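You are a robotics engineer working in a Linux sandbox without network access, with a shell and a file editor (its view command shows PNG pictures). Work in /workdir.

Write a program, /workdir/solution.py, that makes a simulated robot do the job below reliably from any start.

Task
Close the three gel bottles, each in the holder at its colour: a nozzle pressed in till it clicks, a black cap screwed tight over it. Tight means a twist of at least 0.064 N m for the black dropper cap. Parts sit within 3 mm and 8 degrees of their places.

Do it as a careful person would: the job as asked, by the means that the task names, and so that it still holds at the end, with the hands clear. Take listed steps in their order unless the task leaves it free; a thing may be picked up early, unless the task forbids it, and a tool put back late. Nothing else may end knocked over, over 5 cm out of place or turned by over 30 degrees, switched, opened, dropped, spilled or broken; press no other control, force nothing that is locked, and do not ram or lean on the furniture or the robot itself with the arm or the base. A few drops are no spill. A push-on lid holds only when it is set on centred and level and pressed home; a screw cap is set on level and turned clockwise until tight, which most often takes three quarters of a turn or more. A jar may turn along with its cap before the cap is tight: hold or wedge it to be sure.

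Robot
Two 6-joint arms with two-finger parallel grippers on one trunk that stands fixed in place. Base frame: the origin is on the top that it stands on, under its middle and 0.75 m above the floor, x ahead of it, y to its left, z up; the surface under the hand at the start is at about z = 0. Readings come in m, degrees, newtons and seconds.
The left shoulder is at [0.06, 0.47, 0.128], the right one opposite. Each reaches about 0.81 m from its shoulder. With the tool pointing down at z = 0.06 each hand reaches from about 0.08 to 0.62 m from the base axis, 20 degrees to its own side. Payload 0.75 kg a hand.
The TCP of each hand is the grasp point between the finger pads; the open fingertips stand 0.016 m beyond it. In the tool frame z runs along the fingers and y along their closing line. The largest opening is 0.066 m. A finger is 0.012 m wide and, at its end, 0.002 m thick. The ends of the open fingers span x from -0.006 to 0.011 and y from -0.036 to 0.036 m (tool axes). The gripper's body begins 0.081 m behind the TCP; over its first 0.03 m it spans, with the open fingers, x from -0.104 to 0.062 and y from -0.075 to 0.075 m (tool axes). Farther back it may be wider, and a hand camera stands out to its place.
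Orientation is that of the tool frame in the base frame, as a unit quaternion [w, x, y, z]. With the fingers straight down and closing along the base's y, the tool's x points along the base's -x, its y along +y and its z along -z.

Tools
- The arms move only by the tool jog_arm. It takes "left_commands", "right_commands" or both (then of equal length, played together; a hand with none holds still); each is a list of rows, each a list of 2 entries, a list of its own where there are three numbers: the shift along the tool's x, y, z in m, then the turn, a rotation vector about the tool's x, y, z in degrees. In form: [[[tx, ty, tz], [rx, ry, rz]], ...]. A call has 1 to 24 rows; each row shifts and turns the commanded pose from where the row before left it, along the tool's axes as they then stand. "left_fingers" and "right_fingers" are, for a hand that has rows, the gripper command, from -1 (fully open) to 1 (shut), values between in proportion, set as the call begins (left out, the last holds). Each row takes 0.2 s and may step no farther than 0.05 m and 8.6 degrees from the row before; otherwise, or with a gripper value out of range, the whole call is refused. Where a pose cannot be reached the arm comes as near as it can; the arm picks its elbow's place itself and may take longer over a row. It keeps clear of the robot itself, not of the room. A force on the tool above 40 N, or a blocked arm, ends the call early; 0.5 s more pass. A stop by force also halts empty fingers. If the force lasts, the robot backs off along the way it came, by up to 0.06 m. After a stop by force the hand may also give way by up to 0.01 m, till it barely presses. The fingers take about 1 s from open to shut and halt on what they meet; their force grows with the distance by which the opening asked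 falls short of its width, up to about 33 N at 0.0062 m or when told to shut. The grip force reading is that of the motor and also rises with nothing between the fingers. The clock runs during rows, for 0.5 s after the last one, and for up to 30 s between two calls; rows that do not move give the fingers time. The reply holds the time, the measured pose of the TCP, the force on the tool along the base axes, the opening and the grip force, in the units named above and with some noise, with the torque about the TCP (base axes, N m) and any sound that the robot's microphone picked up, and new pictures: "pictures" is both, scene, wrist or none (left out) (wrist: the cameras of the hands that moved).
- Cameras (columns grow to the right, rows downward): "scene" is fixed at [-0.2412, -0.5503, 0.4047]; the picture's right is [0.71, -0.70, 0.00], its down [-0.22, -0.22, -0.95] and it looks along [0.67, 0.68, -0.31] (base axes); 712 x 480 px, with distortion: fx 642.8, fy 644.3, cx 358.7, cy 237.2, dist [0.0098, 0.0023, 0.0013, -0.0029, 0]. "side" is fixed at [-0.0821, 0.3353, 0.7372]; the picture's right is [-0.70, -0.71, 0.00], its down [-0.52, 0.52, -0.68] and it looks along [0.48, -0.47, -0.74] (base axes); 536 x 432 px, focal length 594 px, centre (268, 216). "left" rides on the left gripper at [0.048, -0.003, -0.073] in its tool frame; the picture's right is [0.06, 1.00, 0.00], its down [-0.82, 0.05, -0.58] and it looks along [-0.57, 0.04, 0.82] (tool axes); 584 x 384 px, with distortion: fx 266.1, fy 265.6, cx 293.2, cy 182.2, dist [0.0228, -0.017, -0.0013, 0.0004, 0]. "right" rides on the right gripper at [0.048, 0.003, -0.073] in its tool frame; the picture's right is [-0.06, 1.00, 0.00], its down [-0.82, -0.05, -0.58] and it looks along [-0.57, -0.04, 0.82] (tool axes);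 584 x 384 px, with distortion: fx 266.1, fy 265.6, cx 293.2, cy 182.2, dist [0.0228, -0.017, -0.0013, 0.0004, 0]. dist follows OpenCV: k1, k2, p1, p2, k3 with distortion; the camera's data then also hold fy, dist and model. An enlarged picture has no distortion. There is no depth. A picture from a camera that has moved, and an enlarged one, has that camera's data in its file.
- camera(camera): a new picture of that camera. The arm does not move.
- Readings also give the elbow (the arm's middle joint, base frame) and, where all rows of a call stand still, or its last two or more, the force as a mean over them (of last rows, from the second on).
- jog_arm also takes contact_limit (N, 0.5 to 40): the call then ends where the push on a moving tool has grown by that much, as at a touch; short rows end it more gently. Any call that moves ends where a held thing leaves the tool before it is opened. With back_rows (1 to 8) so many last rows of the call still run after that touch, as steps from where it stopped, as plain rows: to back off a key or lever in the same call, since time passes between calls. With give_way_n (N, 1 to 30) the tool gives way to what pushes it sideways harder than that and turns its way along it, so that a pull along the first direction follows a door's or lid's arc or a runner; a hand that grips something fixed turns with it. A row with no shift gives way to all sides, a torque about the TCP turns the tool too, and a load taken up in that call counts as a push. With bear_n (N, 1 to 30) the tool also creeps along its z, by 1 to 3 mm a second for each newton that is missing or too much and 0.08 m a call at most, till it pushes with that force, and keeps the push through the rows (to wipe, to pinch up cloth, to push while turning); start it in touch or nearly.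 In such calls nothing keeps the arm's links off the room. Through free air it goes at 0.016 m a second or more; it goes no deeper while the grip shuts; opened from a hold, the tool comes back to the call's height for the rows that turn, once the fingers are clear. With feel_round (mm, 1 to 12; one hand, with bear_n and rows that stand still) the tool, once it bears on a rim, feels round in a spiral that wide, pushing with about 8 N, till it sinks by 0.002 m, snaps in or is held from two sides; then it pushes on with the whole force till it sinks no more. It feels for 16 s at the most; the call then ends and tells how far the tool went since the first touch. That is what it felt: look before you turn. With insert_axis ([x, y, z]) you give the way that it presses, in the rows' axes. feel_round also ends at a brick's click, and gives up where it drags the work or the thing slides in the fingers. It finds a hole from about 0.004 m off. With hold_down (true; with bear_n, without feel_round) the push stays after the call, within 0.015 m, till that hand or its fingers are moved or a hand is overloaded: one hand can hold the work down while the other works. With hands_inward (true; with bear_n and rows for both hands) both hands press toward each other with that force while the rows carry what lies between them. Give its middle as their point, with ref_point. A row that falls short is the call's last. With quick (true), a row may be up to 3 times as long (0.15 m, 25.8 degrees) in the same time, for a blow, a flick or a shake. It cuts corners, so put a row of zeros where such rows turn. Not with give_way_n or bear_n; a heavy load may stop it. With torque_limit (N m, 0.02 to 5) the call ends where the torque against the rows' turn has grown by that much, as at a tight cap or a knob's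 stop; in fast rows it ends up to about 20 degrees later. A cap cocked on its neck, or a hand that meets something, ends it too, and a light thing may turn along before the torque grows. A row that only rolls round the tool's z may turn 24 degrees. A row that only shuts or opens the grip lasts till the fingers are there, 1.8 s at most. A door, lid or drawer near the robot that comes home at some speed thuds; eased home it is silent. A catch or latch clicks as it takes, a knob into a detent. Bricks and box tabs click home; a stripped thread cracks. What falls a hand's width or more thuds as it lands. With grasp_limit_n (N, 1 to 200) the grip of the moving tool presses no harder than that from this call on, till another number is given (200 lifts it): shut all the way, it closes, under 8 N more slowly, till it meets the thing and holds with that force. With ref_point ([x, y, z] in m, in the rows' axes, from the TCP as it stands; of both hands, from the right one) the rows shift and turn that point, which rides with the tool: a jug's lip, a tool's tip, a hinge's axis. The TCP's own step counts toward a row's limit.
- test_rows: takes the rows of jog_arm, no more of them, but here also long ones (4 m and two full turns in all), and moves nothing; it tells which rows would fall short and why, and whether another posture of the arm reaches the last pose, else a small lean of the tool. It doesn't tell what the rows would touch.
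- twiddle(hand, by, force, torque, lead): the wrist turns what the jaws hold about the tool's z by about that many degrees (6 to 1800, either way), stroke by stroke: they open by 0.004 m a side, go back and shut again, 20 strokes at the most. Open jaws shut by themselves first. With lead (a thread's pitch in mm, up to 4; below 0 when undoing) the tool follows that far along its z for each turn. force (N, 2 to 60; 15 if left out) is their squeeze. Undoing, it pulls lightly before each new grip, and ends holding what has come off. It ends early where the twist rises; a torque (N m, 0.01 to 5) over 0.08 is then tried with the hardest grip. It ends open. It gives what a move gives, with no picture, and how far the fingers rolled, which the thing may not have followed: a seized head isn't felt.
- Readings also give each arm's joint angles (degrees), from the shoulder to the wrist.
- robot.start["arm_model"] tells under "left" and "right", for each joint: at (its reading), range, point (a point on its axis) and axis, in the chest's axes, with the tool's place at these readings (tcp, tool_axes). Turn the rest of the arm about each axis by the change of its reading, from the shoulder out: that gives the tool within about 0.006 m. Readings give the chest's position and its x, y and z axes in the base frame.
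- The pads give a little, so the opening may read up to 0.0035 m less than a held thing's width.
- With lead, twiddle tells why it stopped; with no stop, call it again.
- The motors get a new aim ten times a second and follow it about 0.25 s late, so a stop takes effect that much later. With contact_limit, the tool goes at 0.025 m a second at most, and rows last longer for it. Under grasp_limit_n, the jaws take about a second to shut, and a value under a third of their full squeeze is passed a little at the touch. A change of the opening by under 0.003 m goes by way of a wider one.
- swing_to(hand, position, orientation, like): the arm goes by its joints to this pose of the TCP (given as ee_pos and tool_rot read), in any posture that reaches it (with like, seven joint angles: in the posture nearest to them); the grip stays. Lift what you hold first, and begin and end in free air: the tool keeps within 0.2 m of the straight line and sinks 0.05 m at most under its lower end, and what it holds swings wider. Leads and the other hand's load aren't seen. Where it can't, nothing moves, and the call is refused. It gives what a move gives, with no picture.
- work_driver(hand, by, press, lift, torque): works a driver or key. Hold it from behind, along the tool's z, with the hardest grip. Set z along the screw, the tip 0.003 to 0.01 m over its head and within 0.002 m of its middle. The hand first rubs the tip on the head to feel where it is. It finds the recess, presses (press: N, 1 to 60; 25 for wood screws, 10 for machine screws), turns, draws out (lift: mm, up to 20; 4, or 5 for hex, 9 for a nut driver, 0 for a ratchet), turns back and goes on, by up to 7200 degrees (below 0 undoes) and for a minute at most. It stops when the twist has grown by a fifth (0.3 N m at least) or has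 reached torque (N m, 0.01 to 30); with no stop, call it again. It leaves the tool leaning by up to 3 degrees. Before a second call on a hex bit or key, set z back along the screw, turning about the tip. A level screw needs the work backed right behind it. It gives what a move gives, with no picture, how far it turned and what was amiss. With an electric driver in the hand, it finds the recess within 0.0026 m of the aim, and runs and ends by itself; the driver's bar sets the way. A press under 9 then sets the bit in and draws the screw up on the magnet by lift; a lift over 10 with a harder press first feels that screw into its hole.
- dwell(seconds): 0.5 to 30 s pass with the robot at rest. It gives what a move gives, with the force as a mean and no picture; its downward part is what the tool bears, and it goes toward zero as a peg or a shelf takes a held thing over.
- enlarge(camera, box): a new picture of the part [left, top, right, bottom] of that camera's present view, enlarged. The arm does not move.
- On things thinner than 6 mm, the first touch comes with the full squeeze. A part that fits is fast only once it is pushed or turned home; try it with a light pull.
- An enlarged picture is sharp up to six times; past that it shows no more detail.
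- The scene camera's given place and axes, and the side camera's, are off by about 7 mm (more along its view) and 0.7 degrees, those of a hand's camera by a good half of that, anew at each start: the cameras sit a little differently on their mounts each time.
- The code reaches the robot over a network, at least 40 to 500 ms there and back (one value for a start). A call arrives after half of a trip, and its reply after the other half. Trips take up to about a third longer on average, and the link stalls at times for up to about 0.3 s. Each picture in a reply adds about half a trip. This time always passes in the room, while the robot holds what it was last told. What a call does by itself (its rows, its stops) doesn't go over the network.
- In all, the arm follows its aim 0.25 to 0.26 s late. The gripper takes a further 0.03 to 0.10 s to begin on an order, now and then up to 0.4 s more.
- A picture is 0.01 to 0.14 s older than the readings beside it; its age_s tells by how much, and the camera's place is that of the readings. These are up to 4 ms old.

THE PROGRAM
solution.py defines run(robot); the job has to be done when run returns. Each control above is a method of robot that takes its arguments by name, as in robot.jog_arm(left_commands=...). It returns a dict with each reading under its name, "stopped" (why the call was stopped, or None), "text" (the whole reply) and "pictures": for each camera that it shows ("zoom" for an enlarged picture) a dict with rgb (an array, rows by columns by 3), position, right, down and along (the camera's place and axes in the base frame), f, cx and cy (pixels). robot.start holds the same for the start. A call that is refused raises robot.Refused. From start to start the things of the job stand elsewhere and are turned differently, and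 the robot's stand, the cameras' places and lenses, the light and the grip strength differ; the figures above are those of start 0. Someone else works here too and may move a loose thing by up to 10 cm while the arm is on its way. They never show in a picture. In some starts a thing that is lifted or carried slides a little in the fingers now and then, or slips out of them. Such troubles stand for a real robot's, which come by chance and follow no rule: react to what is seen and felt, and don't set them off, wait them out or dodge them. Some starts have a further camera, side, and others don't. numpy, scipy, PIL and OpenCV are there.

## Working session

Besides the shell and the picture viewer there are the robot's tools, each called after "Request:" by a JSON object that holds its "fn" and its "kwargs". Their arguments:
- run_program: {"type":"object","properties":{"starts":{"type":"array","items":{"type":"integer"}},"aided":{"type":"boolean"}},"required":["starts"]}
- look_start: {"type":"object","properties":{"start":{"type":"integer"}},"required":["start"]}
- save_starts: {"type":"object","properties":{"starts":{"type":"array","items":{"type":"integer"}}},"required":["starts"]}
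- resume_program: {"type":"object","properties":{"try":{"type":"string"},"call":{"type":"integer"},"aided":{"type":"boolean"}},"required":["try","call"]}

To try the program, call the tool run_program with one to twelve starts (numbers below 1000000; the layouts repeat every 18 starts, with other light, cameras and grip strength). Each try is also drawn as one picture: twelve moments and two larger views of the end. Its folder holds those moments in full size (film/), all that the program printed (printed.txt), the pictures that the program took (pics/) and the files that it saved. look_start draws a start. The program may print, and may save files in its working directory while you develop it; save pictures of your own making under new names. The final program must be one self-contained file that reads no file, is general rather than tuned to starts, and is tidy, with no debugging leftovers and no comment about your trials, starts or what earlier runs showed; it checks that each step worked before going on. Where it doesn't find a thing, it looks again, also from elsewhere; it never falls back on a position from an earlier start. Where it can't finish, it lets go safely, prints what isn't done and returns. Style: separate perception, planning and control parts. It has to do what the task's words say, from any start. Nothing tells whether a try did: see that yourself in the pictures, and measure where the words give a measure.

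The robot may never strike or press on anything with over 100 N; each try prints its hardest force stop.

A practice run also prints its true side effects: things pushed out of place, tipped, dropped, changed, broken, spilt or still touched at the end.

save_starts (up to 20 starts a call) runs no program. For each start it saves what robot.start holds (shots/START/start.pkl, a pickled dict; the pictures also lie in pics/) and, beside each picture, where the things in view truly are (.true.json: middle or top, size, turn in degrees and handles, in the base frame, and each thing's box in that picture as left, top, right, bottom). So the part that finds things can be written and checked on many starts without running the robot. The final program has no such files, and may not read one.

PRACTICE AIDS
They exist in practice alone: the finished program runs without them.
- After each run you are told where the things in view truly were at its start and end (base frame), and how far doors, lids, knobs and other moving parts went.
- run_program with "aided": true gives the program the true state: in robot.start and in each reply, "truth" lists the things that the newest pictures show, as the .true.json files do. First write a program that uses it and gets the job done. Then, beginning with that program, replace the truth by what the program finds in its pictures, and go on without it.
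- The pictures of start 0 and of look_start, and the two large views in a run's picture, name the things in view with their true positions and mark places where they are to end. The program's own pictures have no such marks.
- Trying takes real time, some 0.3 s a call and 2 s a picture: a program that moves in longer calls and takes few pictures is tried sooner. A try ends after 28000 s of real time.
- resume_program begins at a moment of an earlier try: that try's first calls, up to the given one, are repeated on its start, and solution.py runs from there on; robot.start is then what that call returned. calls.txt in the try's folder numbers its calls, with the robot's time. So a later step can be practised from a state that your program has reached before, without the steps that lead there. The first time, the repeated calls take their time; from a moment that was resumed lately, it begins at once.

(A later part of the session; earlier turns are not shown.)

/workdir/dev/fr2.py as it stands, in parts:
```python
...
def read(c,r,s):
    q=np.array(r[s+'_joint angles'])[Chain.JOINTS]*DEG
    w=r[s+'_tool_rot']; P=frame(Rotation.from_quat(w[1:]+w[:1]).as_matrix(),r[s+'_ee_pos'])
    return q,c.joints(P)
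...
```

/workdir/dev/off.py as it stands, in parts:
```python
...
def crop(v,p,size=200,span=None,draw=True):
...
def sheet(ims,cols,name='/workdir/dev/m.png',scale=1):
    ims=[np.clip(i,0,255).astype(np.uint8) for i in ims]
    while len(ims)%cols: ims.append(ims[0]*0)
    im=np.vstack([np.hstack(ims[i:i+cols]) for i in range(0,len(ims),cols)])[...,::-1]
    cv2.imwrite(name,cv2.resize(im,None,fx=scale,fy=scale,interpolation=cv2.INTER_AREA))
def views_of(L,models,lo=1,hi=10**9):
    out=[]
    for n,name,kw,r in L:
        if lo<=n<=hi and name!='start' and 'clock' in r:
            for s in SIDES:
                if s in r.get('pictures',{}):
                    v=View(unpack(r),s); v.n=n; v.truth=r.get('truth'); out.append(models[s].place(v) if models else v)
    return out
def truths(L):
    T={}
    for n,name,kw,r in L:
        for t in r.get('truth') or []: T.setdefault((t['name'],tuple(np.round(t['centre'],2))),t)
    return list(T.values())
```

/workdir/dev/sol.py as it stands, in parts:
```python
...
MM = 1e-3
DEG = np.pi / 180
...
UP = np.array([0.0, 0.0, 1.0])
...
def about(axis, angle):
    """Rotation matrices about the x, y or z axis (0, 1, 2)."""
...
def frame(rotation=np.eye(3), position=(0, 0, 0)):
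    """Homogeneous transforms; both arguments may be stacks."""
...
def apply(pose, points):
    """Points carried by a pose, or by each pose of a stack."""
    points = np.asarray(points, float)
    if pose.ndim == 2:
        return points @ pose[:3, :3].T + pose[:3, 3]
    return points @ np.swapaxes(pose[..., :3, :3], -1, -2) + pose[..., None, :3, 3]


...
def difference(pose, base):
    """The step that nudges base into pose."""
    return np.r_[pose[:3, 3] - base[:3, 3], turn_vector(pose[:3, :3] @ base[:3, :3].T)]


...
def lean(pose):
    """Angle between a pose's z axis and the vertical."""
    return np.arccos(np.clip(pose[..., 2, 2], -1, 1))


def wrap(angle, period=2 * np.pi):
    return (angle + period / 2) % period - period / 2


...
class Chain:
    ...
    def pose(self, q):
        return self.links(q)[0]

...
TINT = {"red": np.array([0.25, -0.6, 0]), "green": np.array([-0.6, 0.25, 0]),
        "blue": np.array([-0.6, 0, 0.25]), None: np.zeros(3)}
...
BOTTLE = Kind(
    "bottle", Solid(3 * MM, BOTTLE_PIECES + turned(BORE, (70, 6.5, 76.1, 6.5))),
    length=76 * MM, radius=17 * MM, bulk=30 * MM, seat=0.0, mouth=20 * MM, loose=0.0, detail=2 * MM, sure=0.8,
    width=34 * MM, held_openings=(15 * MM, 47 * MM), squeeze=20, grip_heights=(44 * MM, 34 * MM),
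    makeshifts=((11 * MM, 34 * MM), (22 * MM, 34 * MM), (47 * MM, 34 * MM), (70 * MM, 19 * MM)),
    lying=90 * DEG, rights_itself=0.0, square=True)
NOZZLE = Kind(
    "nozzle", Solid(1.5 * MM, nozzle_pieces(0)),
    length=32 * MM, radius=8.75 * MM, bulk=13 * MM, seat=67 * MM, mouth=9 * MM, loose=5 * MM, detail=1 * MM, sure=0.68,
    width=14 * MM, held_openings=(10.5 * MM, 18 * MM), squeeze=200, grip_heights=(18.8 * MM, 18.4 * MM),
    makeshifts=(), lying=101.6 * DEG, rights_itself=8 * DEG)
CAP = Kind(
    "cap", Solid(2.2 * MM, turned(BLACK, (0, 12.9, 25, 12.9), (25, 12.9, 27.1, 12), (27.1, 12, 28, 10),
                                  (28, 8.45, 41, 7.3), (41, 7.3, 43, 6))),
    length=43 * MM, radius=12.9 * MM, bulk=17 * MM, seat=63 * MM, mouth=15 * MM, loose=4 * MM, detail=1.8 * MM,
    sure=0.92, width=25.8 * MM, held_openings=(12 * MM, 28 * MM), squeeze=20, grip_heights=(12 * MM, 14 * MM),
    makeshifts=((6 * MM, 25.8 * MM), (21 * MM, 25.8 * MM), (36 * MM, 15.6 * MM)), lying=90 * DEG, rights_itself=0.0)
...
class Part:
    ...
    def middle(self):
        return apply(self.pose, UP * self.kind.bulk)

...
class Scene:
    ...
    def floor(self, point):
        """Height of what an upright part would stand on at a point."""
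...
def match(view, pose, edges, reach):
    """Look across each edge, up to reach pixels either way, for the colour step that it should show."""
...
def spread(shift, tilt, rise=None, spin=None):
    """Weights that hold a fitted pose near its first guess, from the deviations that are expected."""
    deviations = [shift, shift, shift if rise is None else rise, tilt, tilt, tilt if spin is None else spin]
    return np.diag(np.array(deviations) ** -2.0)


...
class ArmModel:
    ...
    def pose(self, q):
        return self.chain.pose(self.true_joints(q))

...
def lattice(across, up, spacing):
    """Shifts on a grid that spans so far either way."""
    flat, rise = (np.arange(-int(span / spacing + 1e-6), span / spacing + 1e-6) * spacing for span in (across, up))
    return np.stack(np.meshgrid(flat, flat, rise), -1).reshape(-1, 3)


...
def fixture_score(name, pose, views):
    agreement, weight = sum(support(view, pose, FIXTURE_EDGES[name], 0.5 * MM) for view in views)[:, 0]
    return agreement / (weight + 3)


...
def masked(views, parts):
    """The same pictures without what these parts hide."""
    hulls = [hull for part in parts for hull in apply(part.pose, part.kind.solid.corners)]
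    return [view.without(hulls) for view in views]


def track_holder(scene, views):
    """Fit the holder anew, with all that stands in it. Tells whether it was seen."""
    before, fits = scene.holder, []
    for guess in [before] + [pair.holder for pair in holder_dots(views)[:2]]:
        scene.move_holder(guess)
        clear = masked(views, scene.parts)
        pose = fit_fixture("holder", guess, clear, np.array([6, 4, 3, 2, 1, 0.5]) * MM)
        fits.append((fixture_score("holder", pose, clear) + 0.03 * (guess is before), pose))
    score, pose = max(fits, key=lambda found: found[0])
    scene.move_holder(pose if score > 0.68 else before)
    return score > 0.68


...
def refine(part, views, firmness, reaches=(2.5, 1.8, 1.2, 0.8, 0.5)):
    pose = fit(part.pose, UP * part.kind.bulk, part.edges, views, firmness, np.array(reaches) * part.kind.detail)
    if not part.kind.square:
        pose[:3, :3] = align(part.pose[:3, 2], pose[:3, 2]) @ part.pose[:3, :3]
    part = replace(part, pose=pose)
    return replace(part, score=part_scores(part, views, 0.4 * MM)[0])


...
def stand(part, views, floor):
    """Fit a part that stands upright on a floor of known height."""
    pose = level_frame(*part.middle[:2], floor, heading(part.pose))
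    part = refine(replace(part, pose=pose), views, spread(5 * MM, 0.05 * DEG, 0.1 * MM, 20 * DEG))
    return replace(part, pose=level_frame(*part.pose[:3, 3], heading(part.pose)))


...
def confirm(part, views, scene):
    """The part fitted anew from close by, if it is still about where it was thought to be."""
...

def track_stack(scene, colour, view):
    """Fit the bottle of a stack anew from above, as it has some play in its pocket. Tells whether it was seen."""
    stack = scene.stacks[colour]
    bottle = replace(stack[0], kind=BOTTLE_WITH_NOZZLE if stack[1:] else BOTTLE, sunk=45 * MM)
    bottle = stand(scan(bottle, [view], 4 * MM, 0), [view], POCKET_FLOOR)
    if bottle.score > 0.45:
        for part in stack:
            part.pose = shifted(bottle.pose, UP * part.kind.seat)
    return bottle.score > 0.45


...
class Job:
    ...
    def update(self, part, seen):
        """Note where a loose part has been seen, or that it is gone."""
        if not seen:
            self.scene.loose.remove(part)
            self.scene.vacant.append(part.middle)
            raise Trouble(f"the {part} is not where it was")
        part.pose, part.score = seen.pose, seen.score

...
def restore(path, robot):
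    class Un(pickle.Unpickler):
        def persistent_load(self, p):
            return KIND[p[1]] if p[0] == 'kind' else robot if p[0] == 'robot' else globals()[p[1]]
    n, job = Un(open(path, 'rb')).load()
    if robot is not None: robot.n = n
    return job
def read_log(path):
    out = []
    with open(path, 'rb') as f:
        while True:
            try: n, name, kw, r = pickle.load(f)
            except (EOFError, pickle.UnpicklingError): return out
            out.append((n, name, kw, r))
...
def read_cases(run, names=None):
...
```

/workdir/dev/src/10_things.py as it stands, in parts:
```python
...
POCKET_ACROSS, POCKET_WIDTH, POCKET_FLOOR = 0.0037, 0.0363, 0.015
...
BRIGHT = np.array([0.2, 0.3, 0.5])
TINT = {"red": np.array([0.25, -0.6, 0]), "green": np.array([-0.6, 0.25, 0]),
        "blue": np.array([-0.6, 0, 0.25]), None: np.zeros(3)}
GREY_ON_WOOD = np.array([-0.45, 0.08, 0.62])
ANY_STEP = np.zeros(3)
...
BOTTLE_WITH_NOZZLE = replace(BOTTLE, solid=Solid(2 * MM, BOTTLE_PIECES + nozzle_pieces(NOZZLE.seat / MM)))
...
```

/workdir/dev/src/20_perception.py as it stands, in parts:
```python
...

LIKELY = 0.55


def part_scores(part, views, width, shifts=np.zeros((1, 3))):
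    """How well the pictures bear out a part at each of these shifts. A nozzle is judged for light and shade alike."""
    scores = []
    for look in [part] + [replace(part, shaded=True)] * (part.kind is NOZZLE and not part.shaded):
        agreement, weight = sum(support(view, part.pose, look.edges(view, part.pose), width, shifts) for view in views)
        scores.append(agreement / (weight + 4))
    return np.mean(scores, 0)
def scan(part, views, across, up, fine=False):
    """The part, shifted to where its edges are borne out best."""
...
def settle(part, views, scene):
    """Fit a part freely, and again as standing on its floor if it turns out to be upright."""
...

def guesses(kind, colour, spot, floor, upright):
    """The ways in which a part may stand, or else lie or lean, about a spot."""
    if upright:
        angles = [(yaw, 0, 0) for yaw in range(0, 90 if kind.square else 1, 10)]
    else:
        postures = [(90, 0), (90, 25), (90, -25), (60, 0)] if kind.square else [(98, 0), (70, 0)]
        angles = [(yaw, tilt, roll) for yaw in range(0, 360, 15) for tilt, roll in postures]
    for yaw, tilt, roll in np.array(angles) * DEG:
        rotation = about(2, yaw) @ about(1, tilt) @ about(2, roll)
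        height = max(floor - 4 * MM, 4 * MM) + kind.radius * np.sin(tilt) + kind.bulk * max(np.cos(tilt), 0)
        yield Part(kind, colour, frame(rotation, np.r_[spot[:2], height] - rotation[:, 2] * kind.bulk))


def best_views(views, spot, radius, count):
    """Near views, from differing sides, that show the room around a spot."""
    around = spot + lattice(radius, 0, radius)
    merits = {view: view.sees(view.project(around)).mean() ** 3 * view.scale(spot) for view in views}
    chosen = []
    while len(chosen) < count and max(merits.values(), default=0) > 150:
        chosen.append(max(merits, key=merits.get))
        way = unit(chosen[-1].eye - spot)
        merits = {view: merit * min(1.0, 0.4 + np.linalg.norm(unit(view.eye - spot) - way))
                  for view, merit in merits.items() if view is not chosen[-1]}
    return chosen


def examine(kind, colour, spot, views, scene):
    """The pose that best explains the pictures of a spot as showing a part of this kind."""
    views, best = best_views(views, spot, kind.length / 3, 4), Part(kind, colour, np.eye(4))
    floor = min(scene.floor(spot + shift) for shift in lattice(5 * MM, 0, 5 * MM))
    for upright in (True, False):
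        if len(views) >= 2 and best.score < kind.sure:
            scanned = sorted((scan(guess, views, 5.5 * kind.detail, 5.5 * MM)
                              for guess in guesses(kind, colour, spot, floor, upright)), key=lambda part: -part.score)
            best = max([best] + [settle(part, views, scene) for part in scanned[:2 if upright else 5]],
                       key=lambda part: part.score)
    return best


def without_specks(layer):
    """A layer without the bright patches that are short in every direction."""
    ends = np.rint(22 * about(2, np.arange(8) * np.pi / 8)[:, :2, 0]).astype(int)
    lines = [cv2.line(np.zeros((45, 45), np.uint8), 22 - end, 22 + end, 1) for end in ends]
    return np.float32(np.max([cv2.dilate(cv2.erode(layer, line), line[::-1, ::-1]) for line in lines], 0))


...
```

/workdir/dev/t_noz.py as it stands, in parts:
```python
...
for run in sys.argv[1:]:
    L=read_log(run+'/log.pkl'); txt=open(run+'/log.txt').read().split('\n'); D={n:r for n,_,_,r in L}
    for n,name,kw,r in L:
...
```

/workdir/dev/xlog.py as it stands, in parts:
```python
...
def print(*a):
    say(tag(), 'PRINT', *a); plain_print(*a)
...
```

```bash
cd /workdir; cat > dev/t.py <<'E'
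from off import *
for s,n0,n1 in ((908,109,116),(908,138,144),(909,109,115),(912,108,114),(913,156,162)):
    run=f'/workdir/runs/019_start{s}'; L=read_log(run+'/log.pkl')
    print(s,[(n,list(r.get('pictures',{}))) for n,name,kw,r in L if n0<n<=n1 and r.get('pictures')])
    for t in truths([l for l in L if n0<l[0]<=n1]):
        if 'gel' in t['name'] and t['tilt']>5: print(t)
print(glob.glob('runs/019_start909/ck*'))
E
OMP_NUM_THREADS=1 python3 dev/t.py
```

```text
908 [(111, ['left']), (113, ['left']), (116, ['left'])]
{'name': 'green gel bottle', 'centre': [0.474, 0.173, 0.033], 'size': [0.034, 0.034, 0.076], 'yaw': 170.0, 'tilt': 58, 'foot_top_z': [-0.001, 0.067]}
908 [(140, ['left']), (142, ['left']), (144, ['left'])]
{'name': 'green gel bottle', 'centre': [0.46, 0.127, 0.021], 'size': [0.034, 0.034, 0.076], 'yaw': -153.0, 'tilt': 90, 'foot_top_z': [-0.001, 0.043]}
909 [(111, ['left']), (113, ['left']), (115, ['left'])]
{'name': 'red gel bottle', 'centre': [0.07, 0.147, 0.022], 'size': [0.034, 0.034, 0.076], 'yaw': -85.0, 'tilt': 90, 'foot_top_z': [-0.002, 0.046]}
912 [(110, ['left']), (112, ['left']), (114, ['left'])]
{'name': 'blue gel bottle', 'centre': [0.309, 0.315, 0.022], 'size': [0.034, 0.034, 0.076], 'yaw': -178.0, 'tilt': 90, 'foot_top_z': [-0.002, 0.046]}
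913 [(158, ['right']), (160, ['right']), (162, ['right'])]
{'name': 'blue gel bottle', 'centre': [0.241, -0.013, 0.028], 'size': [0.034, 0.034, 0.076], 'yaw': -89.0, 'tilt': 86, 'foot_top_z': [0.009, 0.048]}
['runs/019_start909/ck_736.pkl', 'runs/019_start909/ck_553.pkl', 'runs/019_start909/ck_529.pkl', 'runs/019_start909/ck_572.pkl', 'runs/019_start909/ck_517.pkl', 'runs/019_start909/ck_757.pkl', 'runs/019_start909/ck_70.pkl', 'runs/019_start909/ck_43.pkl', 'runs/019_start909/ck_484.pkl']
```

```bash
cd /workdir; cat > dev/t.py <<'E'
from t_drop import *
def roll(p): return wrap(np.arctan2(p.pose[2,1],p.pose[2,0]),np.pi/2)/DEG
rows=[]
for i,how,sc,p in D:
    t=lean(p.pose); floor=min(sc.floor(p.middle+s) for s in lattice(5*MM,0,5*MM))
    h=max(floor-4*MM,4*MM)+BOTTLE.radius*np.sin(t)+BOTTLE.bulk*max(np.cos(t),0)
    rows.append((t/DEG,abs(roll(p)),(p.middle[2]-h)*1000,floor*1000))
rows=np.array(rows)
print(np.histogram(rows[:,0],[0,8,20,45,70,80,100,110,135,181]))
ly=rows[rows[:,0]>20]
print(np.histogram(ly[:,1],[0,5,12,20,30,40,46]))
print(np.histogram(ly[:,2],[-50,-20,-10,-6,0,6,10,15,20,50]))
print(ly[np.abs(ly[:,2])>8].round())
E
OMP_NUM_THREADS=1 python3 dev/t.py
```

```text
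(array([ 78,   0,   4,  13,   5, 212,  17,  11,   0]), array([  0,   8,  20,  45,  70,  80, 100, 110, 135, 181]))
(array([223,  13,   9,   6,   4,   7]), array([ 0,  5, 12, 20, 30, 40, 46]))
(array([  0,   0,   0,  54, 178,  11,   2,   7,  10]), array([-50, -20, -10,  -6,   0,   6,  10,  15,  20,  50]))
[[ 90.   0.  24.  15.]
 [108.   2.   9.   9.]
 [ 90.   0.  24.  15.]
 [ 90.   0.  24.  15.]
 [116.   6.  17.   9.]
 [119.   0.  20.   9.]
 [ 90.   0.  24.  15.]
 [106.  36.  11.   0.]
 [ 90.  45.   9.   9.]
 [ 90.  45.   9.   9.]
 [130.   5.  20.   0.]
 [117.   6.  18.   9.]
 [116.   6.  17.   9.]
 [126.  34.  17.   0.]
 [ 90.   0.  24.  15.]
 [126.  31.  25.   9.]
 [ 90.  45.   9.   9.]
 [ 90.   0.  24.  15.]
 [ 90.  45.   9.   9.]
 [ 90.   0.  24.  15.]
 [122.  26.  22.   9.]
 [ 90.  45.   9.   9.]
 [114.   9.  14.  21.]
 [ 90.  30.   9.   9.]
 [121.  18.  22.   9.]
 [117.   9.  18.   9.]]
```

```bash
cd /workdir; python3 - <<'E'
import re
p='dev/src/20_perception.py'; s=open(p).read()
old=s[s.index('def guesses('):s.index('def best_views(')]
new='''def guesses(kind, colour, spot, floor, postures):
    """The part about a spot in each of these postures, at all headings."""
    for tilt, roll, propped in np.array(postures) * (DEG, DEG, MM):
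        height = max(floor - 4 * MM, 4 * MM) + kind.radius * np.sin(tilt) + kind.bulk * max(np.cos(tilt), 0) + propped
        for yaw in np.array(range(0, 360, 15) if tilt else range(0, 90 if kind.square else 1, 10)) * DEG:
            rotation = about(2, yaw) @ about(1, tilt) @ about(2, roll)
            yield Part(kind, colour, frame(rotation, np.r_[spot[:2], height] - rotation[:, 2] * kind.bulk))


'''
s=s.replace(old,new)
old=s[s.index('    for upright in (True, False):\n        if len(views) >= 2'):s.index('def without_specks')]
new='''    for postures in [[(0, 0, 0)]] + POSTURES[kind]:
        if len(views) >= 2 and best.score < kind.sure:
            scanned = sorted((scan(guess, views, 5.5 * kind.detail, 5.5 * MM)
                              for guess in guesses(kind, colour, spot, floor, postures)), key=lambda part: -part.score)
            best = max([best] + [settle(part, views, scene) for part in scanned[:1 + len(postures) * 2]],
                       key=lambda part: part.score)
    return best


'''
s=s.replace(old,new)
s=s.replace('''LIKELY = 0.55

''','''LIKELY = 0.55

# How a fallen part may lie, the usual ways first: tilt and roll in degrees, and millimetres that it is propped up.
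POSTURES = {BOTTLE: [[(90, 0, 0), (90, 22, 2), (90, -22, 2), (90, 45, 4), (60, 0, 0)],
                     [(90, 0, 11), (90, 45, 11), (90, 0, 23), (115, 0, 16), (120, 30, 20), (120, -30, 20), (35, 0, 0)]],
            NOZZLE: [[(98, 0, 0), (70, 0, 0)]],
            CAP: [[(98, 0, 0), (70, 0, 0)], [(120, 0, 12), (90, 0, 12), (35, 0, 0), (180, 0, 26)]]}

''')
open(p,'w').write(s)
E
python3 dev/build.py
cat > dev/t_fall.py <<'E'
from off import *
ims=[]
for s,n0,n1 in ((908,109,116),(908,138,144),(908,173,180),(909,109,115),(909,145,152),(912,108,114),(912,143,150),(913,156,162),(913,193,199))[int(sys.argv[1])::2]:
    run=f'/workdir/runs/019_start{s}'; L=read_log(run+'/log.pkl')
    job=restore(run+'/ck_43.pkl',None); V=views_of(L,job.models,n0+1,n1); sc=job.scene
    t=[t for t in truths([l for l in L if n0<l[0]<=n1]) if 'gel' in t['name'] and t['tilt']>5][0]; del L
    t0=time.process_time(); p=examine(BOTTLE,t['name'].split()[0],np.array(t['centre'])+(.004,-.003,0),V,sc)
    print(s,n0,len(V),f'{p.score:.2f}',(apply(p.pose,UP*.038)-t['centre'])*1000,'tilt',round(lean(p.pose)/DEG),t['tilt'],'roll',round(wrap(np.arctan2(p.pose[2,1],p.pose[2,0]),np.pi/2)/DEG),'t',round(time.process_time()-t0,1),flush=True)
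    ims+=[crop(v,p,260) for v in V[:3]]
sheet(ims,6,f'/workdir/dev/m{"2" if int(sys.argv[1]) else ""}.png')
E
export OMP_NUM_THREADS=1; python3 dev/t_fall.py 0 & python3 dev/t_fall.py 1; wait
```

```text
908 138 3 0.68 [ 7.21 -1.29  1.11] tilt 91 90 roll 21 t 19.2
908 109 3 0.65 [ 8.05 -1.7   1.07] tilt 58 58 roll 1 t 19.7
909 109 3 0.76 [-0.48 -1.29  2.83] tilt 91 90 roll 45 t 19.6
908 173 3 0.65 [ 7.09 -1.16  0.72] tilt 90 90 roll 21 t 19.7
912 108 3 0.75 [-8.81  1.24  2.52] tilt 89 90 roll -45 t 19.9
909 145 3 0.73 [-0.55 -1.01  2.61] tilt 91 90 roll 44 t 19.2
912 143 3 0.83 [-8.52  1.58  1.45] tilt 91 90 roll 45 t 9.2
913 156 3 0.50 [ 0.66 -3.14  2.01] tilt 95 86 roll 3 t 18.9
913 193 3 0.74 [-1.96 -2.62  2.7 ] tilt 86 86 roll 1 t 18.6
```

View /workdir/dev/m.png

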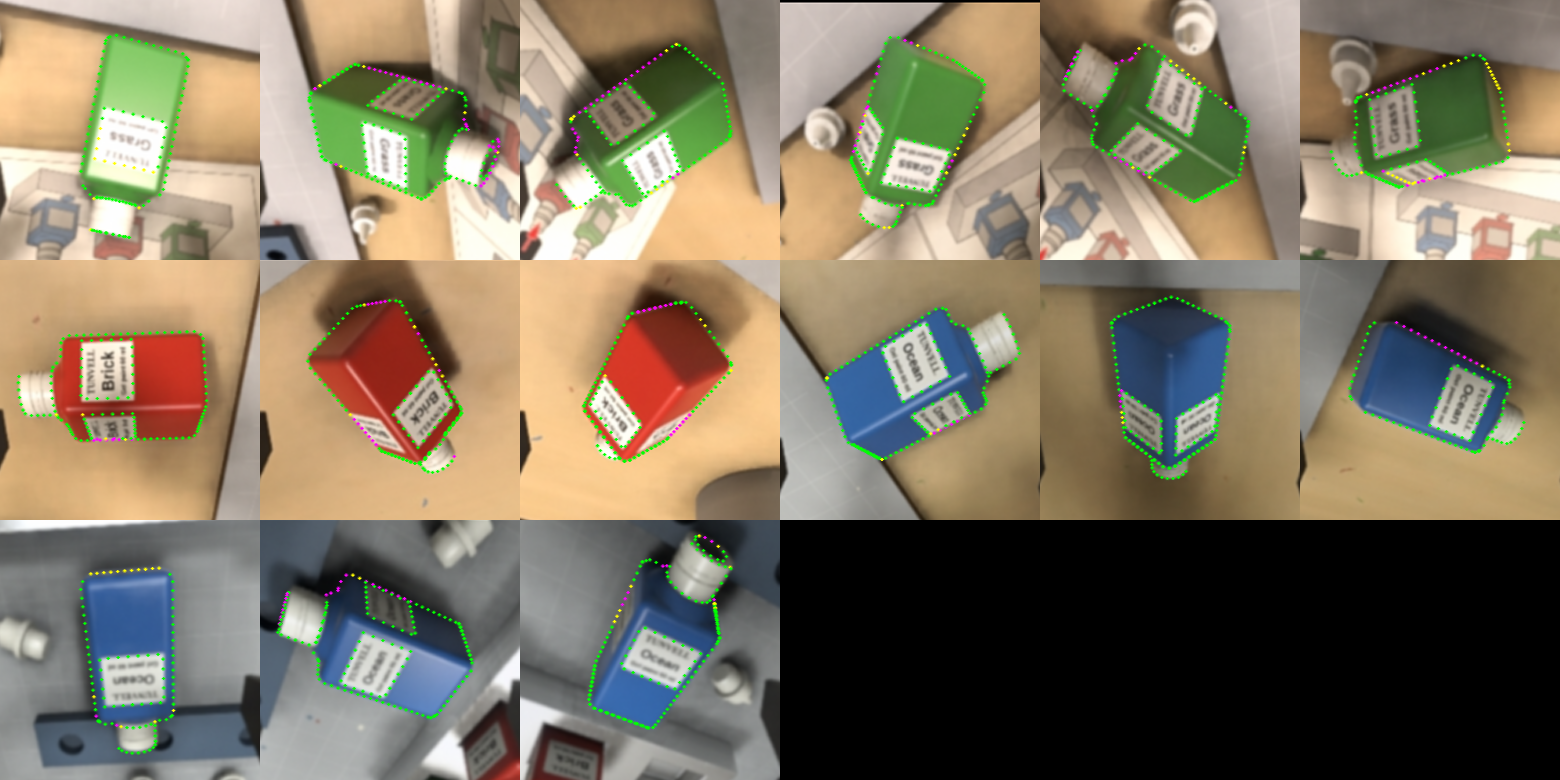

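View /workdir/dev/m2.png

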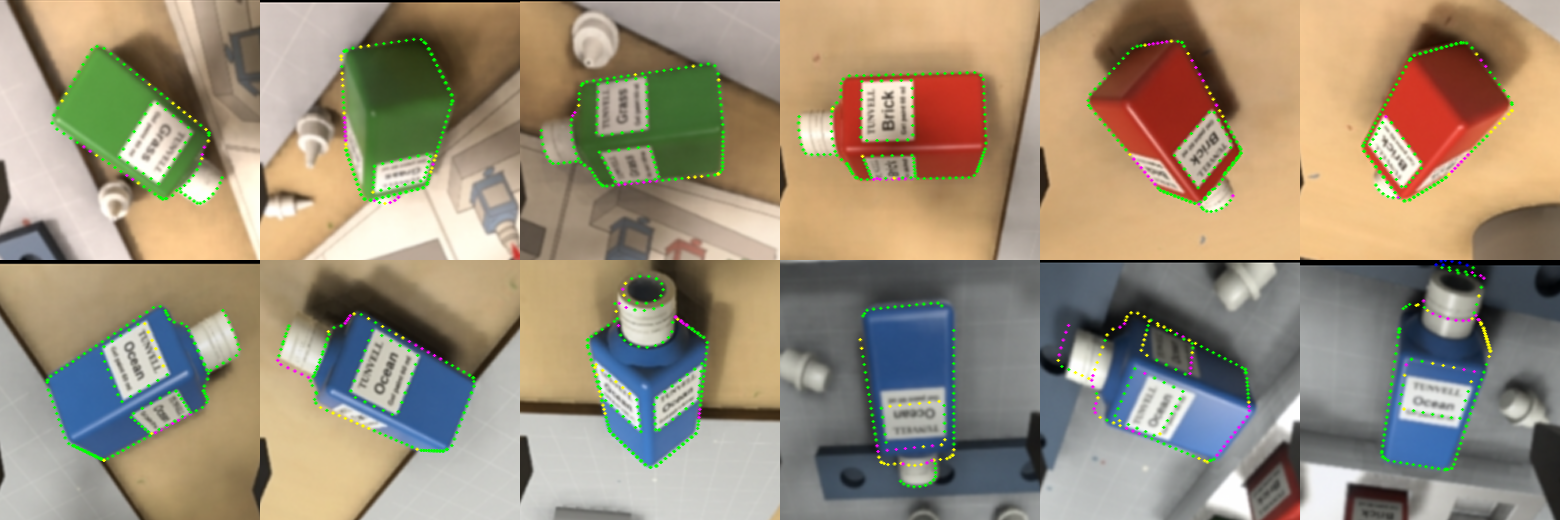

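```bash
cd /workdir; python3 - <<'E'
p='dev/src/20_perception.py'; s=open(p).read()
old=s[s.index('    for postures in [[(0, 0, 0)]] + POSTURES[kind]:'):s.index('def without_specks')]
new='''
    def shift(part):
        return scan(part, views, 5.5 * kind.detail, 5.5 * MM)

    for postures, enough in zip([[(0, 0, 0)]] + POSTURES[kind], (1, kind.sure, kind.sure - 0.17)):
        if len(views) >= 2 and best.score < enough:
            scanned = sorted(map(shift, guesses(kind, colour, spot, floor, postures)), key=lambda part: -part.score)
            best = max([best] + [settle(shift(part), views, scene) for part in scanned[:1 + 2 * len(postures)]],
                       key=lambda part: part.score)
    return best


'''
s=s.replace(old,new)
open(p,'w').write(s)
E
python3 dev/build.py
cat > dev/t.py <<'E'
from off import *
import sol
C=[]
for s,n0,n1 in ((908,109,116),(908,138,144),(908,173,180),(909,109,115),(909,145,152),(912,108,114),(912,143,150),(913,156,162),(913,193,199)):
    run=f'/workdir/runs/019_start{s}'; L=read_log(run+'/log.pkl')
    job=restore(run+'/ck_43.pkl',None); V=views_of(L,job.models,n0+1,n1); sc=job.scene
    t=[t for t in truths([l for l in L if n0<l[0]<=n1]) if 'gel' in t['name'] and t['tilt']>5][0]; del L
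    t0=time.process_time(); p=examine(BOTTLE,t['name'].split()[0],np.array(t['centre'])+(.004,-.003,0),V,sc)
    print(s,n0,len(V),f'{p.score:.2f}',(apply(p.pose,UP*.038)-t['centre'])*1000,'tilt',round(lean(p.pose)/DEG),t['tilt'],'roll',round(wrap(np.arctan2(p.pose[2,1],p.pose[2,0]),np.pi/2)/DEG),'t',round(time.process_time()-t0,1),flush=True)
    C.append((p,V))
for own,other,third in ((.25,-.6,0),(.35,-.55,0),(.45,-.5,0),(.5,-.5,0),(.45,-.4,-.15)):
    sol.TINT.update(red=np.array([own,other,third]),green=np.array([other,own,third]),blue=np.array([other,third,own]))
    R=[refine(p,V,spread(5*MM,12*DEG)) for p,V in C]
    W=[refine(replace(p,pose=p.pose@frame(about(0,np.pi),(0,0,.058))),V,spread(5*MM,12*DEG)) for p,V in C]
    print(own,other,third,np.array([r.score for r in R]),np.array([r.score for r in W]),np.array([np.linalg.norm(r.middle-p.middle)*1000 for r,(p,V) in zip(R,C)]).round(1))
E
OMP_NUM_THREADS=1 python3 dev/t.py
```

```text
908 109 3 0.65 [ 8.08 -1.44  1.05] tilt 58 58 roll 0 t 9.8
908 138 3 0.68 [ 7.21 -1.29  1.11] tilt 91 90 roll 21 t 9.3
908 173 3 0.65 [ 7.09 -1.16  0.72] tilt 90 90 roll 21 t 9.5
909 109 3 0.76 [-0.48 -1.29  2.83] tilt 91 90 roll 45 t 9.7
909 145 3 0.72 [-0.59 -0.97  2.52] tilt 90 90 roll 44 t 9.6
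912 108 3 0.74 [-8.62  1.3   1.89] tilt 89 90 roll -45 t 9.4
912 143 3 0.83 [-8.52  1.58  1.45] tilt 91 90 roll 45 t 9.6
913 156 3 0.73 [-2.22 -2.46  2.47] tilt 86 86 roll 0 t 9.0
913 193 3 0.74 [-2.07 -2.61  2.6 ] tilt 85 86 roll 1 t 8.7
0.25 -0.6 0 [0.65 0.68 0.65 0.75 0.72 0.74 0.83 0.72 0.74] [0.4  0.42 0.42 0.54 0.53 0.44 0.43 0.56 0.54] [0.4 0.  0.  0.1 0.2 0.  0.  0.  0. ]
0.35 -0.55 0 [0.65 0.7  0.67 0.77 0.74 0.83 0.87 0.74 0.75] [0.42 0.45 0.44 0.54 0.53 0.51 0.47 0.56 0.54] [0.3 0.1 0.  0.1 0.1 0.  0.  0.1 0.1]
0.45 -0.5 0 [0.64 0.69 0.64 0.78 0.75 0.88 0.9  0.73 0.74] [0.42 0.46 0.44 0.53 0.52 0.56 0.54 0.54 0.54] [0.3 0.2 0.1 0.  0.2 0.  0.  0.1 0.2]
0.5 -0.5 0 [0.62 0.68 0.62 0.78 0.75 0.89 0.9  0.73 0.73] [0.42 0.45 0.43 0.52 0.51 0.57 0.55 0.53 0.53] [0.3 0.3 0.1 0.  0.3 0.  0.  0.2 0.2]
0.45 -0.4 -0.15 [0.67 0.7  0.67 0.78 0.75 0.87 0.89 0.74 0.75] [0.43 0.44 0.44 0.53 0.52 0.54 0.52 0.54 0.54] [0.3 0.2 0.1 0.  0.2 0.  0.  0.1 0.2]
```

```bash
cd /workdir; python3 - <<'E'
p='dev/src/10_things.py'; s=open(p).read()
old=s[s.index('TINT = {'):s.index('GREY_ON_WOOD')]
new='''TINT = {"red": np.array([0.42, -0.45, -0.12]), "green": np.array([-0.45, 0.42, -0.12]),
        "blue": np.array([-0.45, -0.12, 0.42]), None: np.zeros(3)}
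'''
s=s.replace(old,new); open(p,'w').write(s)
E
python3 dev/build.py
cat > dev/t_reg.py <<'E'
from off import *
import re
def d6(a,b): d=difference(a,b); return np.r_[d[:3]*1000,d[3:]/DEG]
out={}
for run in sorted(glob.glob('/workdir/runs/019_*'))[int(sys.argv[1])::2]:
    log={}
    for l in open(run+'/log.txt'):
        m=re.match(r'\s*(\d+)\s+\d+\s+(confirm|stack|holder) .*?\[([^\]]*)\](.*)',l)
        if m: log[int(m[1]),m[2]]=(np.array(m[3].split(),float),m[4])
    for n,name,a,truth in read_cases(run,['confirm','track_stack','track_holder']):
        if name=='confirm' and a[0].kind is BOTTLE and (n,'confirm') in log:
            p=confirm(*a); o=log[n,'confirm']
            out.setdefault(name,[]).append((run[-3:],n,p.score if p else 0,float(o[1]),*((d6(p.pose,a[0].pose)-o[0]) if p else np.zeros(6))))
        if name=='track_stack':
            sc,c,v=a; b=replace(sc.stacks[c][0],kind=BOTTLE_WITH_NOZZLE if sc.stacks[c][1:] else BOTTLE,sunk=45*MM); P=b.pose
            b=stand(scan(b,[v],4*MM,0),[v],POCKET_FLOOR)
            out.setdefault(name+str(len(sc.stacks[c])),[]).append((run[-3:],n,b.score,0,*(d6(b.pose,P)-log[n,'stack'][0])))
        if name=='track_holder' and (n,'holder') in log:
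            sc,V=a; P=sc.holder; track_holder(sc,V)
            out.setdefault(name,[]).append((run[-3:],n,fixture_score('holder',sc.holder,masked(V,sc.parts)),float(log[n,'holder'][1]),*(d6(sc.holder,P)-log[n,'holder'][0])))
for k,v in out.items():
    A=np.array([x[2:] for x in v]); print(k,len(A),'score',np.percentile(A[:,0],[0,10,50,100]),'old',np.percentile(A[:,1],[0,10,50,100]),'diff max',np.abs(A[:,2:]).max(0),'rms',np.sqrt((A[:,2:]**2).mean(0)))
    for x in v:
        if np.abs(x[4:7]).max()>.8: print('   ',x[0],x[1],np.array(x[2:]))
E
export OMP_NUM_THREADS=1; python3 dev/t_reg.py 0 > dev/o1.txt 2>&1 & python3 dev/t_reg.py 1 > dev/o2.txt 2>&1; wait; cat dev/o1.txt dev/o2.txt
```

```text
track_holder 47 score [0.77 0.8  0.85 0.92] old [0.77 0.8  0.85 0.92] diff max [0.08 0.1  0.   0.   0.   0.07] rms [0.03 0.03 0.   0.   0.   0.03]
confirm 23 score [0.71 0.84 0.9  0.96] old [0.73 0.79 0.89 0.93] diff max [0.42 0.63 2.52 2.88 2.09 2.68] rms [0.17 0.22 0.88 0.98 0.5  0.69]
    901 116 [ 0.89  0.79 -0.09 -0.63  2.26 -2.63 -0.   -0.3 ]
    906 111 [ 0.84  0.76  0.03  0.49  1.99  2.02 -1.09  0.3 ]
    906 143 [ 0.93  0.93  0.13  0.2   1.06  1.43 -0.15 -0.16]
    906 172 [ 0.94  0.92 -0.42  0.5   2.52  2.88  2.09  0.13]
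    906 232 [ 0.93  0.92  0.14  0.14  1.03  0.93  0.43 -0.13]
track_stack1 16 score [0.92 0.94 0.94 0.96] old [0. 0. 0. 0.] diff max [0.3  0.2  0.06 0.   0.   0.91] rms [0.1  0.11 0.04 0.   0.   0.37]
track_stack2 16 score [0.73 0.76 0.85 0.94] old [0. 0. 0. 0.] diff max [0.65 0.25 0.09 0.   0.   2.14] rms [0.18 0.13 0.05 0.   0.   0.72]
track_holder 51 score [0.69 0.84 0.88 0.96] old [0.69 0.85 0.88 0.96] diff max [0.07 0.11 0.   0.   0.   0.12] rms [0.03 0.03 0.   0.   0.   0.03]
confirm 20 score [0.69 0.81 0.89 0.94] old [0.65 0.78 0.86 0.91] diff max [0.61 0.44 2.46 2.41 1.41 1.62] rms [0.18 0.17 0.66 0.55 0.42 0.61]
    902 83 [ 0.93  0.91  0.13 -0.14  1.14 -0.56 -1.06 -0.  ]
    902 137 [ 0.91  0.87 -0.15 -0.44  2.46 -2.41  0.64  0.04]
    908 119 [ 0.85  0.78 -0.61  0.03  1.1  -0.06  1.41  0.06]
track_stack1 16 score [0.9  0.91 0.94 0.96] old [0. 0. 0. 0.] diff max [0.18 0.38 0.06 0.   0.   1.96] rms [0.08 0.15 0.04 0.   0.   0.81]
track_stack2 23 score [0.24 0.25 0.85 0.94] old [0. 0. 0. 0.] diff max [5.9  2.82 0.09 0.   0.   1.26] rms [3.02 0.67 0.05 0.   0.   0.68]
    916 577 [ 0.36  0.   -1.13 -2.82  0.04  0.    0.    0.48]
    916 608 [ 0.27  0.   -5.31  1.07  0.04  0.    0.    1.  ]
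    916 643 [ 0.26  0.   -5.64  0.27  0.04  0.    0.    0.98]
    916 674 [ 0.24  0.   -5.59  0.44  0.04  0.    0.    1.14]
    916 703 [ 0.25  0.   -5.44  0.52  0.04  0.    0.    0.86]
    916 734 [ 0.24  0.   -5.9   0.44  0.04  0.    0.    1.05]
    916 765 [ 0.28  0.   -5.27  0.5   0.04  0.    0.    0.99]
    916 795 [ 0.26  0.   -4.99  0.4   0.04  0.    0.    1.26]
```

```bash
cd /workdir; grep -h -c . runs/01[5-9]*/log.txt | wc -l; for r in runs/01[0-9]*; do grep -E 'PRINT' $r/log.txt 2>/dev/null | cut -c18-110 | sed 's/row [0-9]*/row/' | sort | uniq -c | sed "s|^|${r:5} |"; done | cut -c1-150; grep -h -E 'confirm' runs/01[5-9]*/log.txt | awk -F'[][]' '{split($2,a," "); if (a[1]*a[1]+a[2]*a[2]>16) print}' | head -20
```

```text
27
016_start367       1  Looking again: a nozzle is missing.
016_start367       7  Looking again: the nozzle is not firmly between the fingers.
016_start367       2  Looking again: the nozzle is not where it was.
016_start367       1  Not done: the green bottle has no nozzle; the green bottle has no cap.
016_start370      10  Looking again: the holder is not where it was.
016_start370       1  Not done: the green bottle has no nozzle; the green bottle has no cap.
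016_start371       1  Giving up: the left arm stopped: stopped in row (left hand): the force on the tool passed 
016_start371       3  Looking again: the holder is not where it was.
016_start371       7  Looking again: the left arm stopped: stopped in row (left hand): the force on the tool pas
016_start371       1  Not done: the red bottle has no cap; the green bottle has no nozzle; the green bottle has no
017_start720       1  All three bottles are closed.
017_start720       1  Looking again: a nozzle is missing.
017_start720       5  Looking again: the holder is not where it was.
017_start720       2  Looking again: the left arm stopped: stopped in row (left hand): the held thing left the t
017_start720       1  Looking again: the nozzle is not where it was.
017_start723       1  All three bottles are closed.
017_start723       1  Looking again: the nozzle is not where it was.
017_start727       1  All three bottles are closed.
017_start730       1  All three bottles are closed.
017_start731       1  Giving up: the holder cannot be found.
017_start731       1  Not done: the red bottle is not in the holder; the red bottle has no nozzle clicked in; the 
017_start734       8  Looking again: the left arm cannot reach.
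017_start734       2  Looking again: the left arm stopped: stopped in row (left hand): the force on the tool cha
017_start734       1  Not done: the red bottle is not in the holder; the red bottle has no nozzle clicked in; the 
017_start734       2  Trying another way to leave: the left arm cannot reach.
019_start901       1  All three bottles are closed.
019_start902       1  All three bottles are closed.
019_start904       1  All three bottles are closed.
019_start904       1  Looking again: the nozzle is not firmly between the fingers.
019_start905       1  All three bottles are closed.
019_start906       1  All three bottles are closed.
019_start906       2  Looking again: the left arm stopped: stopped in row (left hand): the held thing left the t
019_start908       3  Looking again: a bottle is missing.
019_start908       5  Looking again: the green bottle is not where it was.
019_start908       1  Looking again: the left arm stopped: stopped in row (left hand): the held thing left the t
019_start908       1  Looking again: there is no way to grip a bottle.
019_start908       1  Not done: the green bottle is not in the holder; the green bottle has no nozzle clicked in; 
019_start909       1  Looking again: the nozzle is not where it was.
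019_start909      10  Looking again: there is no way to grip a bottle.
019_start909       1  Not done: the red bottle is not in the holder; the red bottle has no nozzle clicked in; the 
019_start912      10  Looking again: there is no way to grip a bottle.
019_start912       1  Not done: the blue bottle is not in the holder; the blue bottle has no nozzle clicked in; th
019_start913       1  Looking again: a bottle is missing.
019_start913       1  Looking again: the left arm stopped: stopped in row (left hand): the held thing left the 
019_start913       1  Looking again: the nozzle is not firmly between the fingers.
019_start913       8  Looking again: there is no way to grip a bottle.
019_start913       1  Not done: the blue bottle is not in the holder; the blue bottle has no nozzle clicked in; th
019_start914       1  All three bottles are closed.
019_start915       1  All three bottles are closed.
019_start916       1  Looking again: the cap does not go in.
019_start916       8  Looking again: the holder is not where it was.
019_start916       1  Looking again: the right arm stopped: stopped in row (right hand): the force on the tool p
019_start916       1  Not done: the red bottle has no cap screwed tight; the green bottle has no cap screwed tight
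 137    463   confirm green bottle 1 [ 0.2  4.  -0.   0.   0.  -0.5] 0.89
 196    612   confirm green bottle 1 [ 0.2  5.2 -0.1  0.   0.   0.5] 0.89
 225    682   confirm green bottle 1 [ 0.1  4.4 -0.   0.   0.   0.1] 0.90
 534   1417   confirm nozzle 1 [-5.3 -4.4  0.   0.   0.   0. ] 0.84
 467   1368   confirm nozzle 1 [ 2.1  8.7 -0.   0.   0.  -0. ] 0.71
```

```bash
cd /workdir; grep -n -E 'PICK cap' runs/019_start916/log.txt | head -3; awk '$1>=395 && $1<=580' runs/019_start916/log.txt | cut -c1-200 | head -120
```

```text
124: 254    516 PICK cap [ 251. -185.   26.] lean 0 sc 0.88 right slant 0 cost 0.6 last
169: 429    777 PICK cap [ 268. -314.   17.] lean 0 sc 0.98 right slant 0 cost 0.7 last
229: 563   1020 PICK cap [ 237. -122.   26.] lean 0 sc 0.87 right slant 0 cost 0.7 last
 397    736   steady 0.1
 403    743   steady 0.11
 408    748   steady 0.12
 413    753   steady 0.13
 418    758   steady 0.37
 418    758   stroke True 257 of 325 med 0.05 1 6 3 0 11 9 15 11 21 14 13 39 tilt 0.4
 418    758   end foot [-1.  -3.   1.5] lean 0.5 op 24.3 F [0.2, 3.7, 9.6] 
 425    772   cap seen [ 0.1 -1.3  0.6 -0.2  1.   0. ] 0.71 vs seat [-1.  -4.3  2.1]
 429    777 DONE [2, 2, 3]
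 429    777 PICK cap [ 268. -314.   17.] lean 0 sc 0.98 right slant 0 cost 0.7 last
 432    788   confirm cap 1 [1.1 1.6 0.  0.  0.  0. ] 0.87
 438    798   trim [-0.4  1.7  0.3] -> [-0.4  0.6 -0.1] calls 4
 439    800   shut  op 24.9 F [-0.4, -0.2, 1.5] 
 441    803   in_hand [-0.4 -0.4 -2.  -0.  -4.4  0. ] 0.72 foot [-0.3  0.3 21.4] op 24.9
 443    809   in_hand [ 0.9 -0.2  0.6 -0.2  1.6 -0. ] 0.73 foot [ 0.5  0.1 21.9] op 24.4
 443    809   stack True [-0.7 -5.4 -0.   0.   0.  -0. ] vs pocket [-0.6 -5.3]
 443    809   TRUE cap part [-1.1 -4.1  5.9] seat [-0.5 -2.2 -0. ] rel(tool) [ 2.5 -0.1 -5.7]
 449    820   trim [-2.1  0.8 -0.2] -> [0.1 0.4 0.8] calls 4
 450    821   lower 8.3 foot [-0.2 -0.4 15.1] lean 0.8 op 24.4 F [-0.7, -1.2, 1.6] 
 451    823   press 3.5 foot [-1.3 -1.8 10.1] lean 1.2 op 24.5 F [2.0, 5.9, 6.3] 
 452    824   press 3.5 foot [-1.3 -2.1 10. ] lean 1.2 op 24.4 F [-0.1, 0.8, 6.6] 
 454    827   press 3 foot [-0.9 -2.  10. ] lean 0.3 op 24.4 F [-0.1, 0.1, 5.7] 
 456    829   trim [-0.2 -0.4 -1.9] -> [-0.  -0.4 -1. ] calls 1
 457    830   lower 6.6 foot [-0.5 -1.  15.1] lean 0.8 op 24.4 F [-0.2, 0.8, 3.0] 
 458    832   press 3.5 foot [-1.1 -1.7 12. ] lean 0.9 op 24.4 F [1.4, 4.8, 2.6] 
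 459    833   press 3.5 foot [-1.  -1.7  9.9] lean 0.9 op 24.4 F [0.1, 1.0, 2.9] 
 460    835   press 3.5 foot [-1.  -1.9  9.8] lean 1.0 op 24.4 F [-1.3, -2.8, 4.9] 
 462    837   press 3 foot [-0.4 -0.9  9.8] lean 0.2 op 24.4 F [-2.4, -8.7, 4.6] 
 469    849   trim [-0.6 -1.9 -1.3] -> [-0.2 -0.4  0.8] calls 6
 470    850   lower 8.2 foot [ 0.2  1.  14.6] lean 0.3 op 24.4 F [0.0, 2.1, 2.6] 
 471    852   press 3.5 foot [ 0.4  0.8 10.6] lean 0.5 op 24.4 F [2.0, 4.0, 6.3] 
 472    853   press 3.5 foot [ 0.3  0.6 10.3] lean 0.4 op 24.4 F [1.6, 7.0, 13.3] 
 474    855   press 3 foot [-0.2 -0.2 10.1] lean 0.3 op 24.4 F [-1.4, -1.7, 7.0] 
 483    870   trim [ 0.9 -1.2 -4.3] -> [ 1.2 -0.2  2.9] calls 8
 484    872   lower 10.4 foot [-0.4  0.4 11.9] lean 1.7 op 24.4 F [-0.2, -5.3, -0.3] 
 485    873   press 3.5 foot [-0.3  0.6 10.5] lean 1.6 op 24.4 F [1.4, -0.2, 6.9] 
 486    875   press 3.5 foot [-0.4  0.6 10.4] lean 1.6 op 24.4 F [1.8, 1.4, 10.1] 
 488    877   press 3 foot [-1.6 -0.5 10.1] lean 0.5 op 24.4 F [-0.9, -8.4, 5.2] 
 497    892   trim [-3.1 -0.4 -0.8] -> [-0.7 -0.1 -0. ] calls 8
 498    894   lower 7.5 foot [ 0.3  0.2 11. ] lean 4.4 op 24.5 F [-6.6, -8.3, 0.3] 
 499    895   press 3.5 foot [ 0.4  0.2 10.9] lean 4.4 op 24.5 F [-3.1, 2.2, 8.9] 
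 501    898   press 3 foot [ 2.7 -0.7 10.7] lean 0.6 op 24.4 F [-4.5, -0.3, 8.0] 
 510    913   trim [ 3.9  1.7 -2.3] -> [ 1.8 -0.8  0.6] calls 8
 511    915   lower 8.3 foot [ 0.7 -2.5 14.7] lean 4.7 op 24.1 F [2.9, -1.5, 3.3] 
 512    916   press 3.5 foot [ 0.3 -2.7 11.1] lean 4.9 op 24.2 F [4.5, 7.3, 10.6] 
 513    918   press 3.5 foot [ 0.1 -3.  11. ] lean 5.0 op 24.2 F [1.7, -0.9, 10.5] 
 515    921   press 3 foot [-2.1  1.1 10.9] lean 1.1 op 24.1 F [1.3, -5.8, 5.6] 
 524    936   trim [-3.6 -2.4 -4.1] -> [-2.   0.4  1. ] calls 8
 525    937   lower 8.3 foot [-0.8  3.2 13.2] lean 3.3 op 24.2 F [-4.8, -4.1, 0.6] 
 526    939   press 3.5 foot [-1.   3.2 11.9] lean 3.4 op 24.2 F [-3.1, 1.9, 7.7] 
 527    940   press 3.5 foot [-1.   3.2 11.9] lean 3.7 op 24.2 F [-3.0, 0.1, 8.3] 
 529    944   press 3 foot [ 2.3  0.8 10.9] lean 0.9 op 24.2 F [-4.0, -1.1, 7.3] 
 529    944 PRINT Looking again: the cap does not go in.
 529    944 RECOVER False [0.21 0.02 0.15] cap
 540    968   holder True [-0.  -5.9  0.   0.   0.  -0.3] 0.69
 540    968 review 4  missing [] cpu 79
 540    968 LET GO
 542    976   !! right stopped in row 6 (right hand): the force on the tool passed its limit at 44 N (the readings are from after the stop); the commanded pose is now the measured one None
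 542    976 PRINT Looking again: the right arm stopped: stopped in row 6 (right hand): the force on the tool passed its limit at 44 N (the readings are from after the stop); the commanded pose is now 
 542    976 RECOVER True [0.21 0.02 0.15] cap
 552    998   holder True [-0.1  0.5  0.   0.   0.   0.5] 0.87
 552    998 review 4  missing [] cpu 82
 552    998 LET GO
 556   1010   press 2.5 foot [ 237.7 -120.5    9.4] lean 0.3 op 23.9 F [-0.1, -0.5, 3.0] 
 557   1011   press 2.5 foot [ 237.2 -122.1    6.4] lean 0.6 op 23.9 F [-2.0, -1.9, 1.0] 
 558   1013   press 2.5 foot [ 237.  -122.5    4.6] lean 1.0 op 23.9 F [-1.7, -1.6, 4.5] 
 559   1014   press 2.5 foot [ 236.9 -122.5    4.6] lean 1.0 op 23.9 F [-3.2, -4.7, 7.3] 
 563   1020 PUT [2, 2, 3]
 563   1020 PICK cap [ 237. -122.   26.] lean 0 sc 0.87 right slant 0 cost 0.7 last
 565   1023   confirm cap 1 [ 0.4 -0.7  0.   0.   0.   0. ] 0.92
 572   1036   trim [-0.3 -1.6 -0.3] -> [-0.4 -0.4  0.6] calls 5
 573   1037   shut  op 24.3 F [0.9, 0.9, 1.1] 
 575   1040   in_hand [ 0.5  0.2 -1.8 -0.1 -0.5 -0. ] 0.89 foot [-0.4  0.1 22.2] op 24.3
 577   1046   in_hand [-0.  -0.4  0.8  0.   0.1 -0. ] 0.89 foot [-0.4  0.1 22.6] op 24.3
 577   1046   stack False [0. 0. 0. 0. 0. 0.] vs pocket [-0.5 -5.3]
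 577   1046 PRINT Looking again: the holder is not where it was.
 577   1046 RECOVER True [0.21 0.   0.15] cap
```

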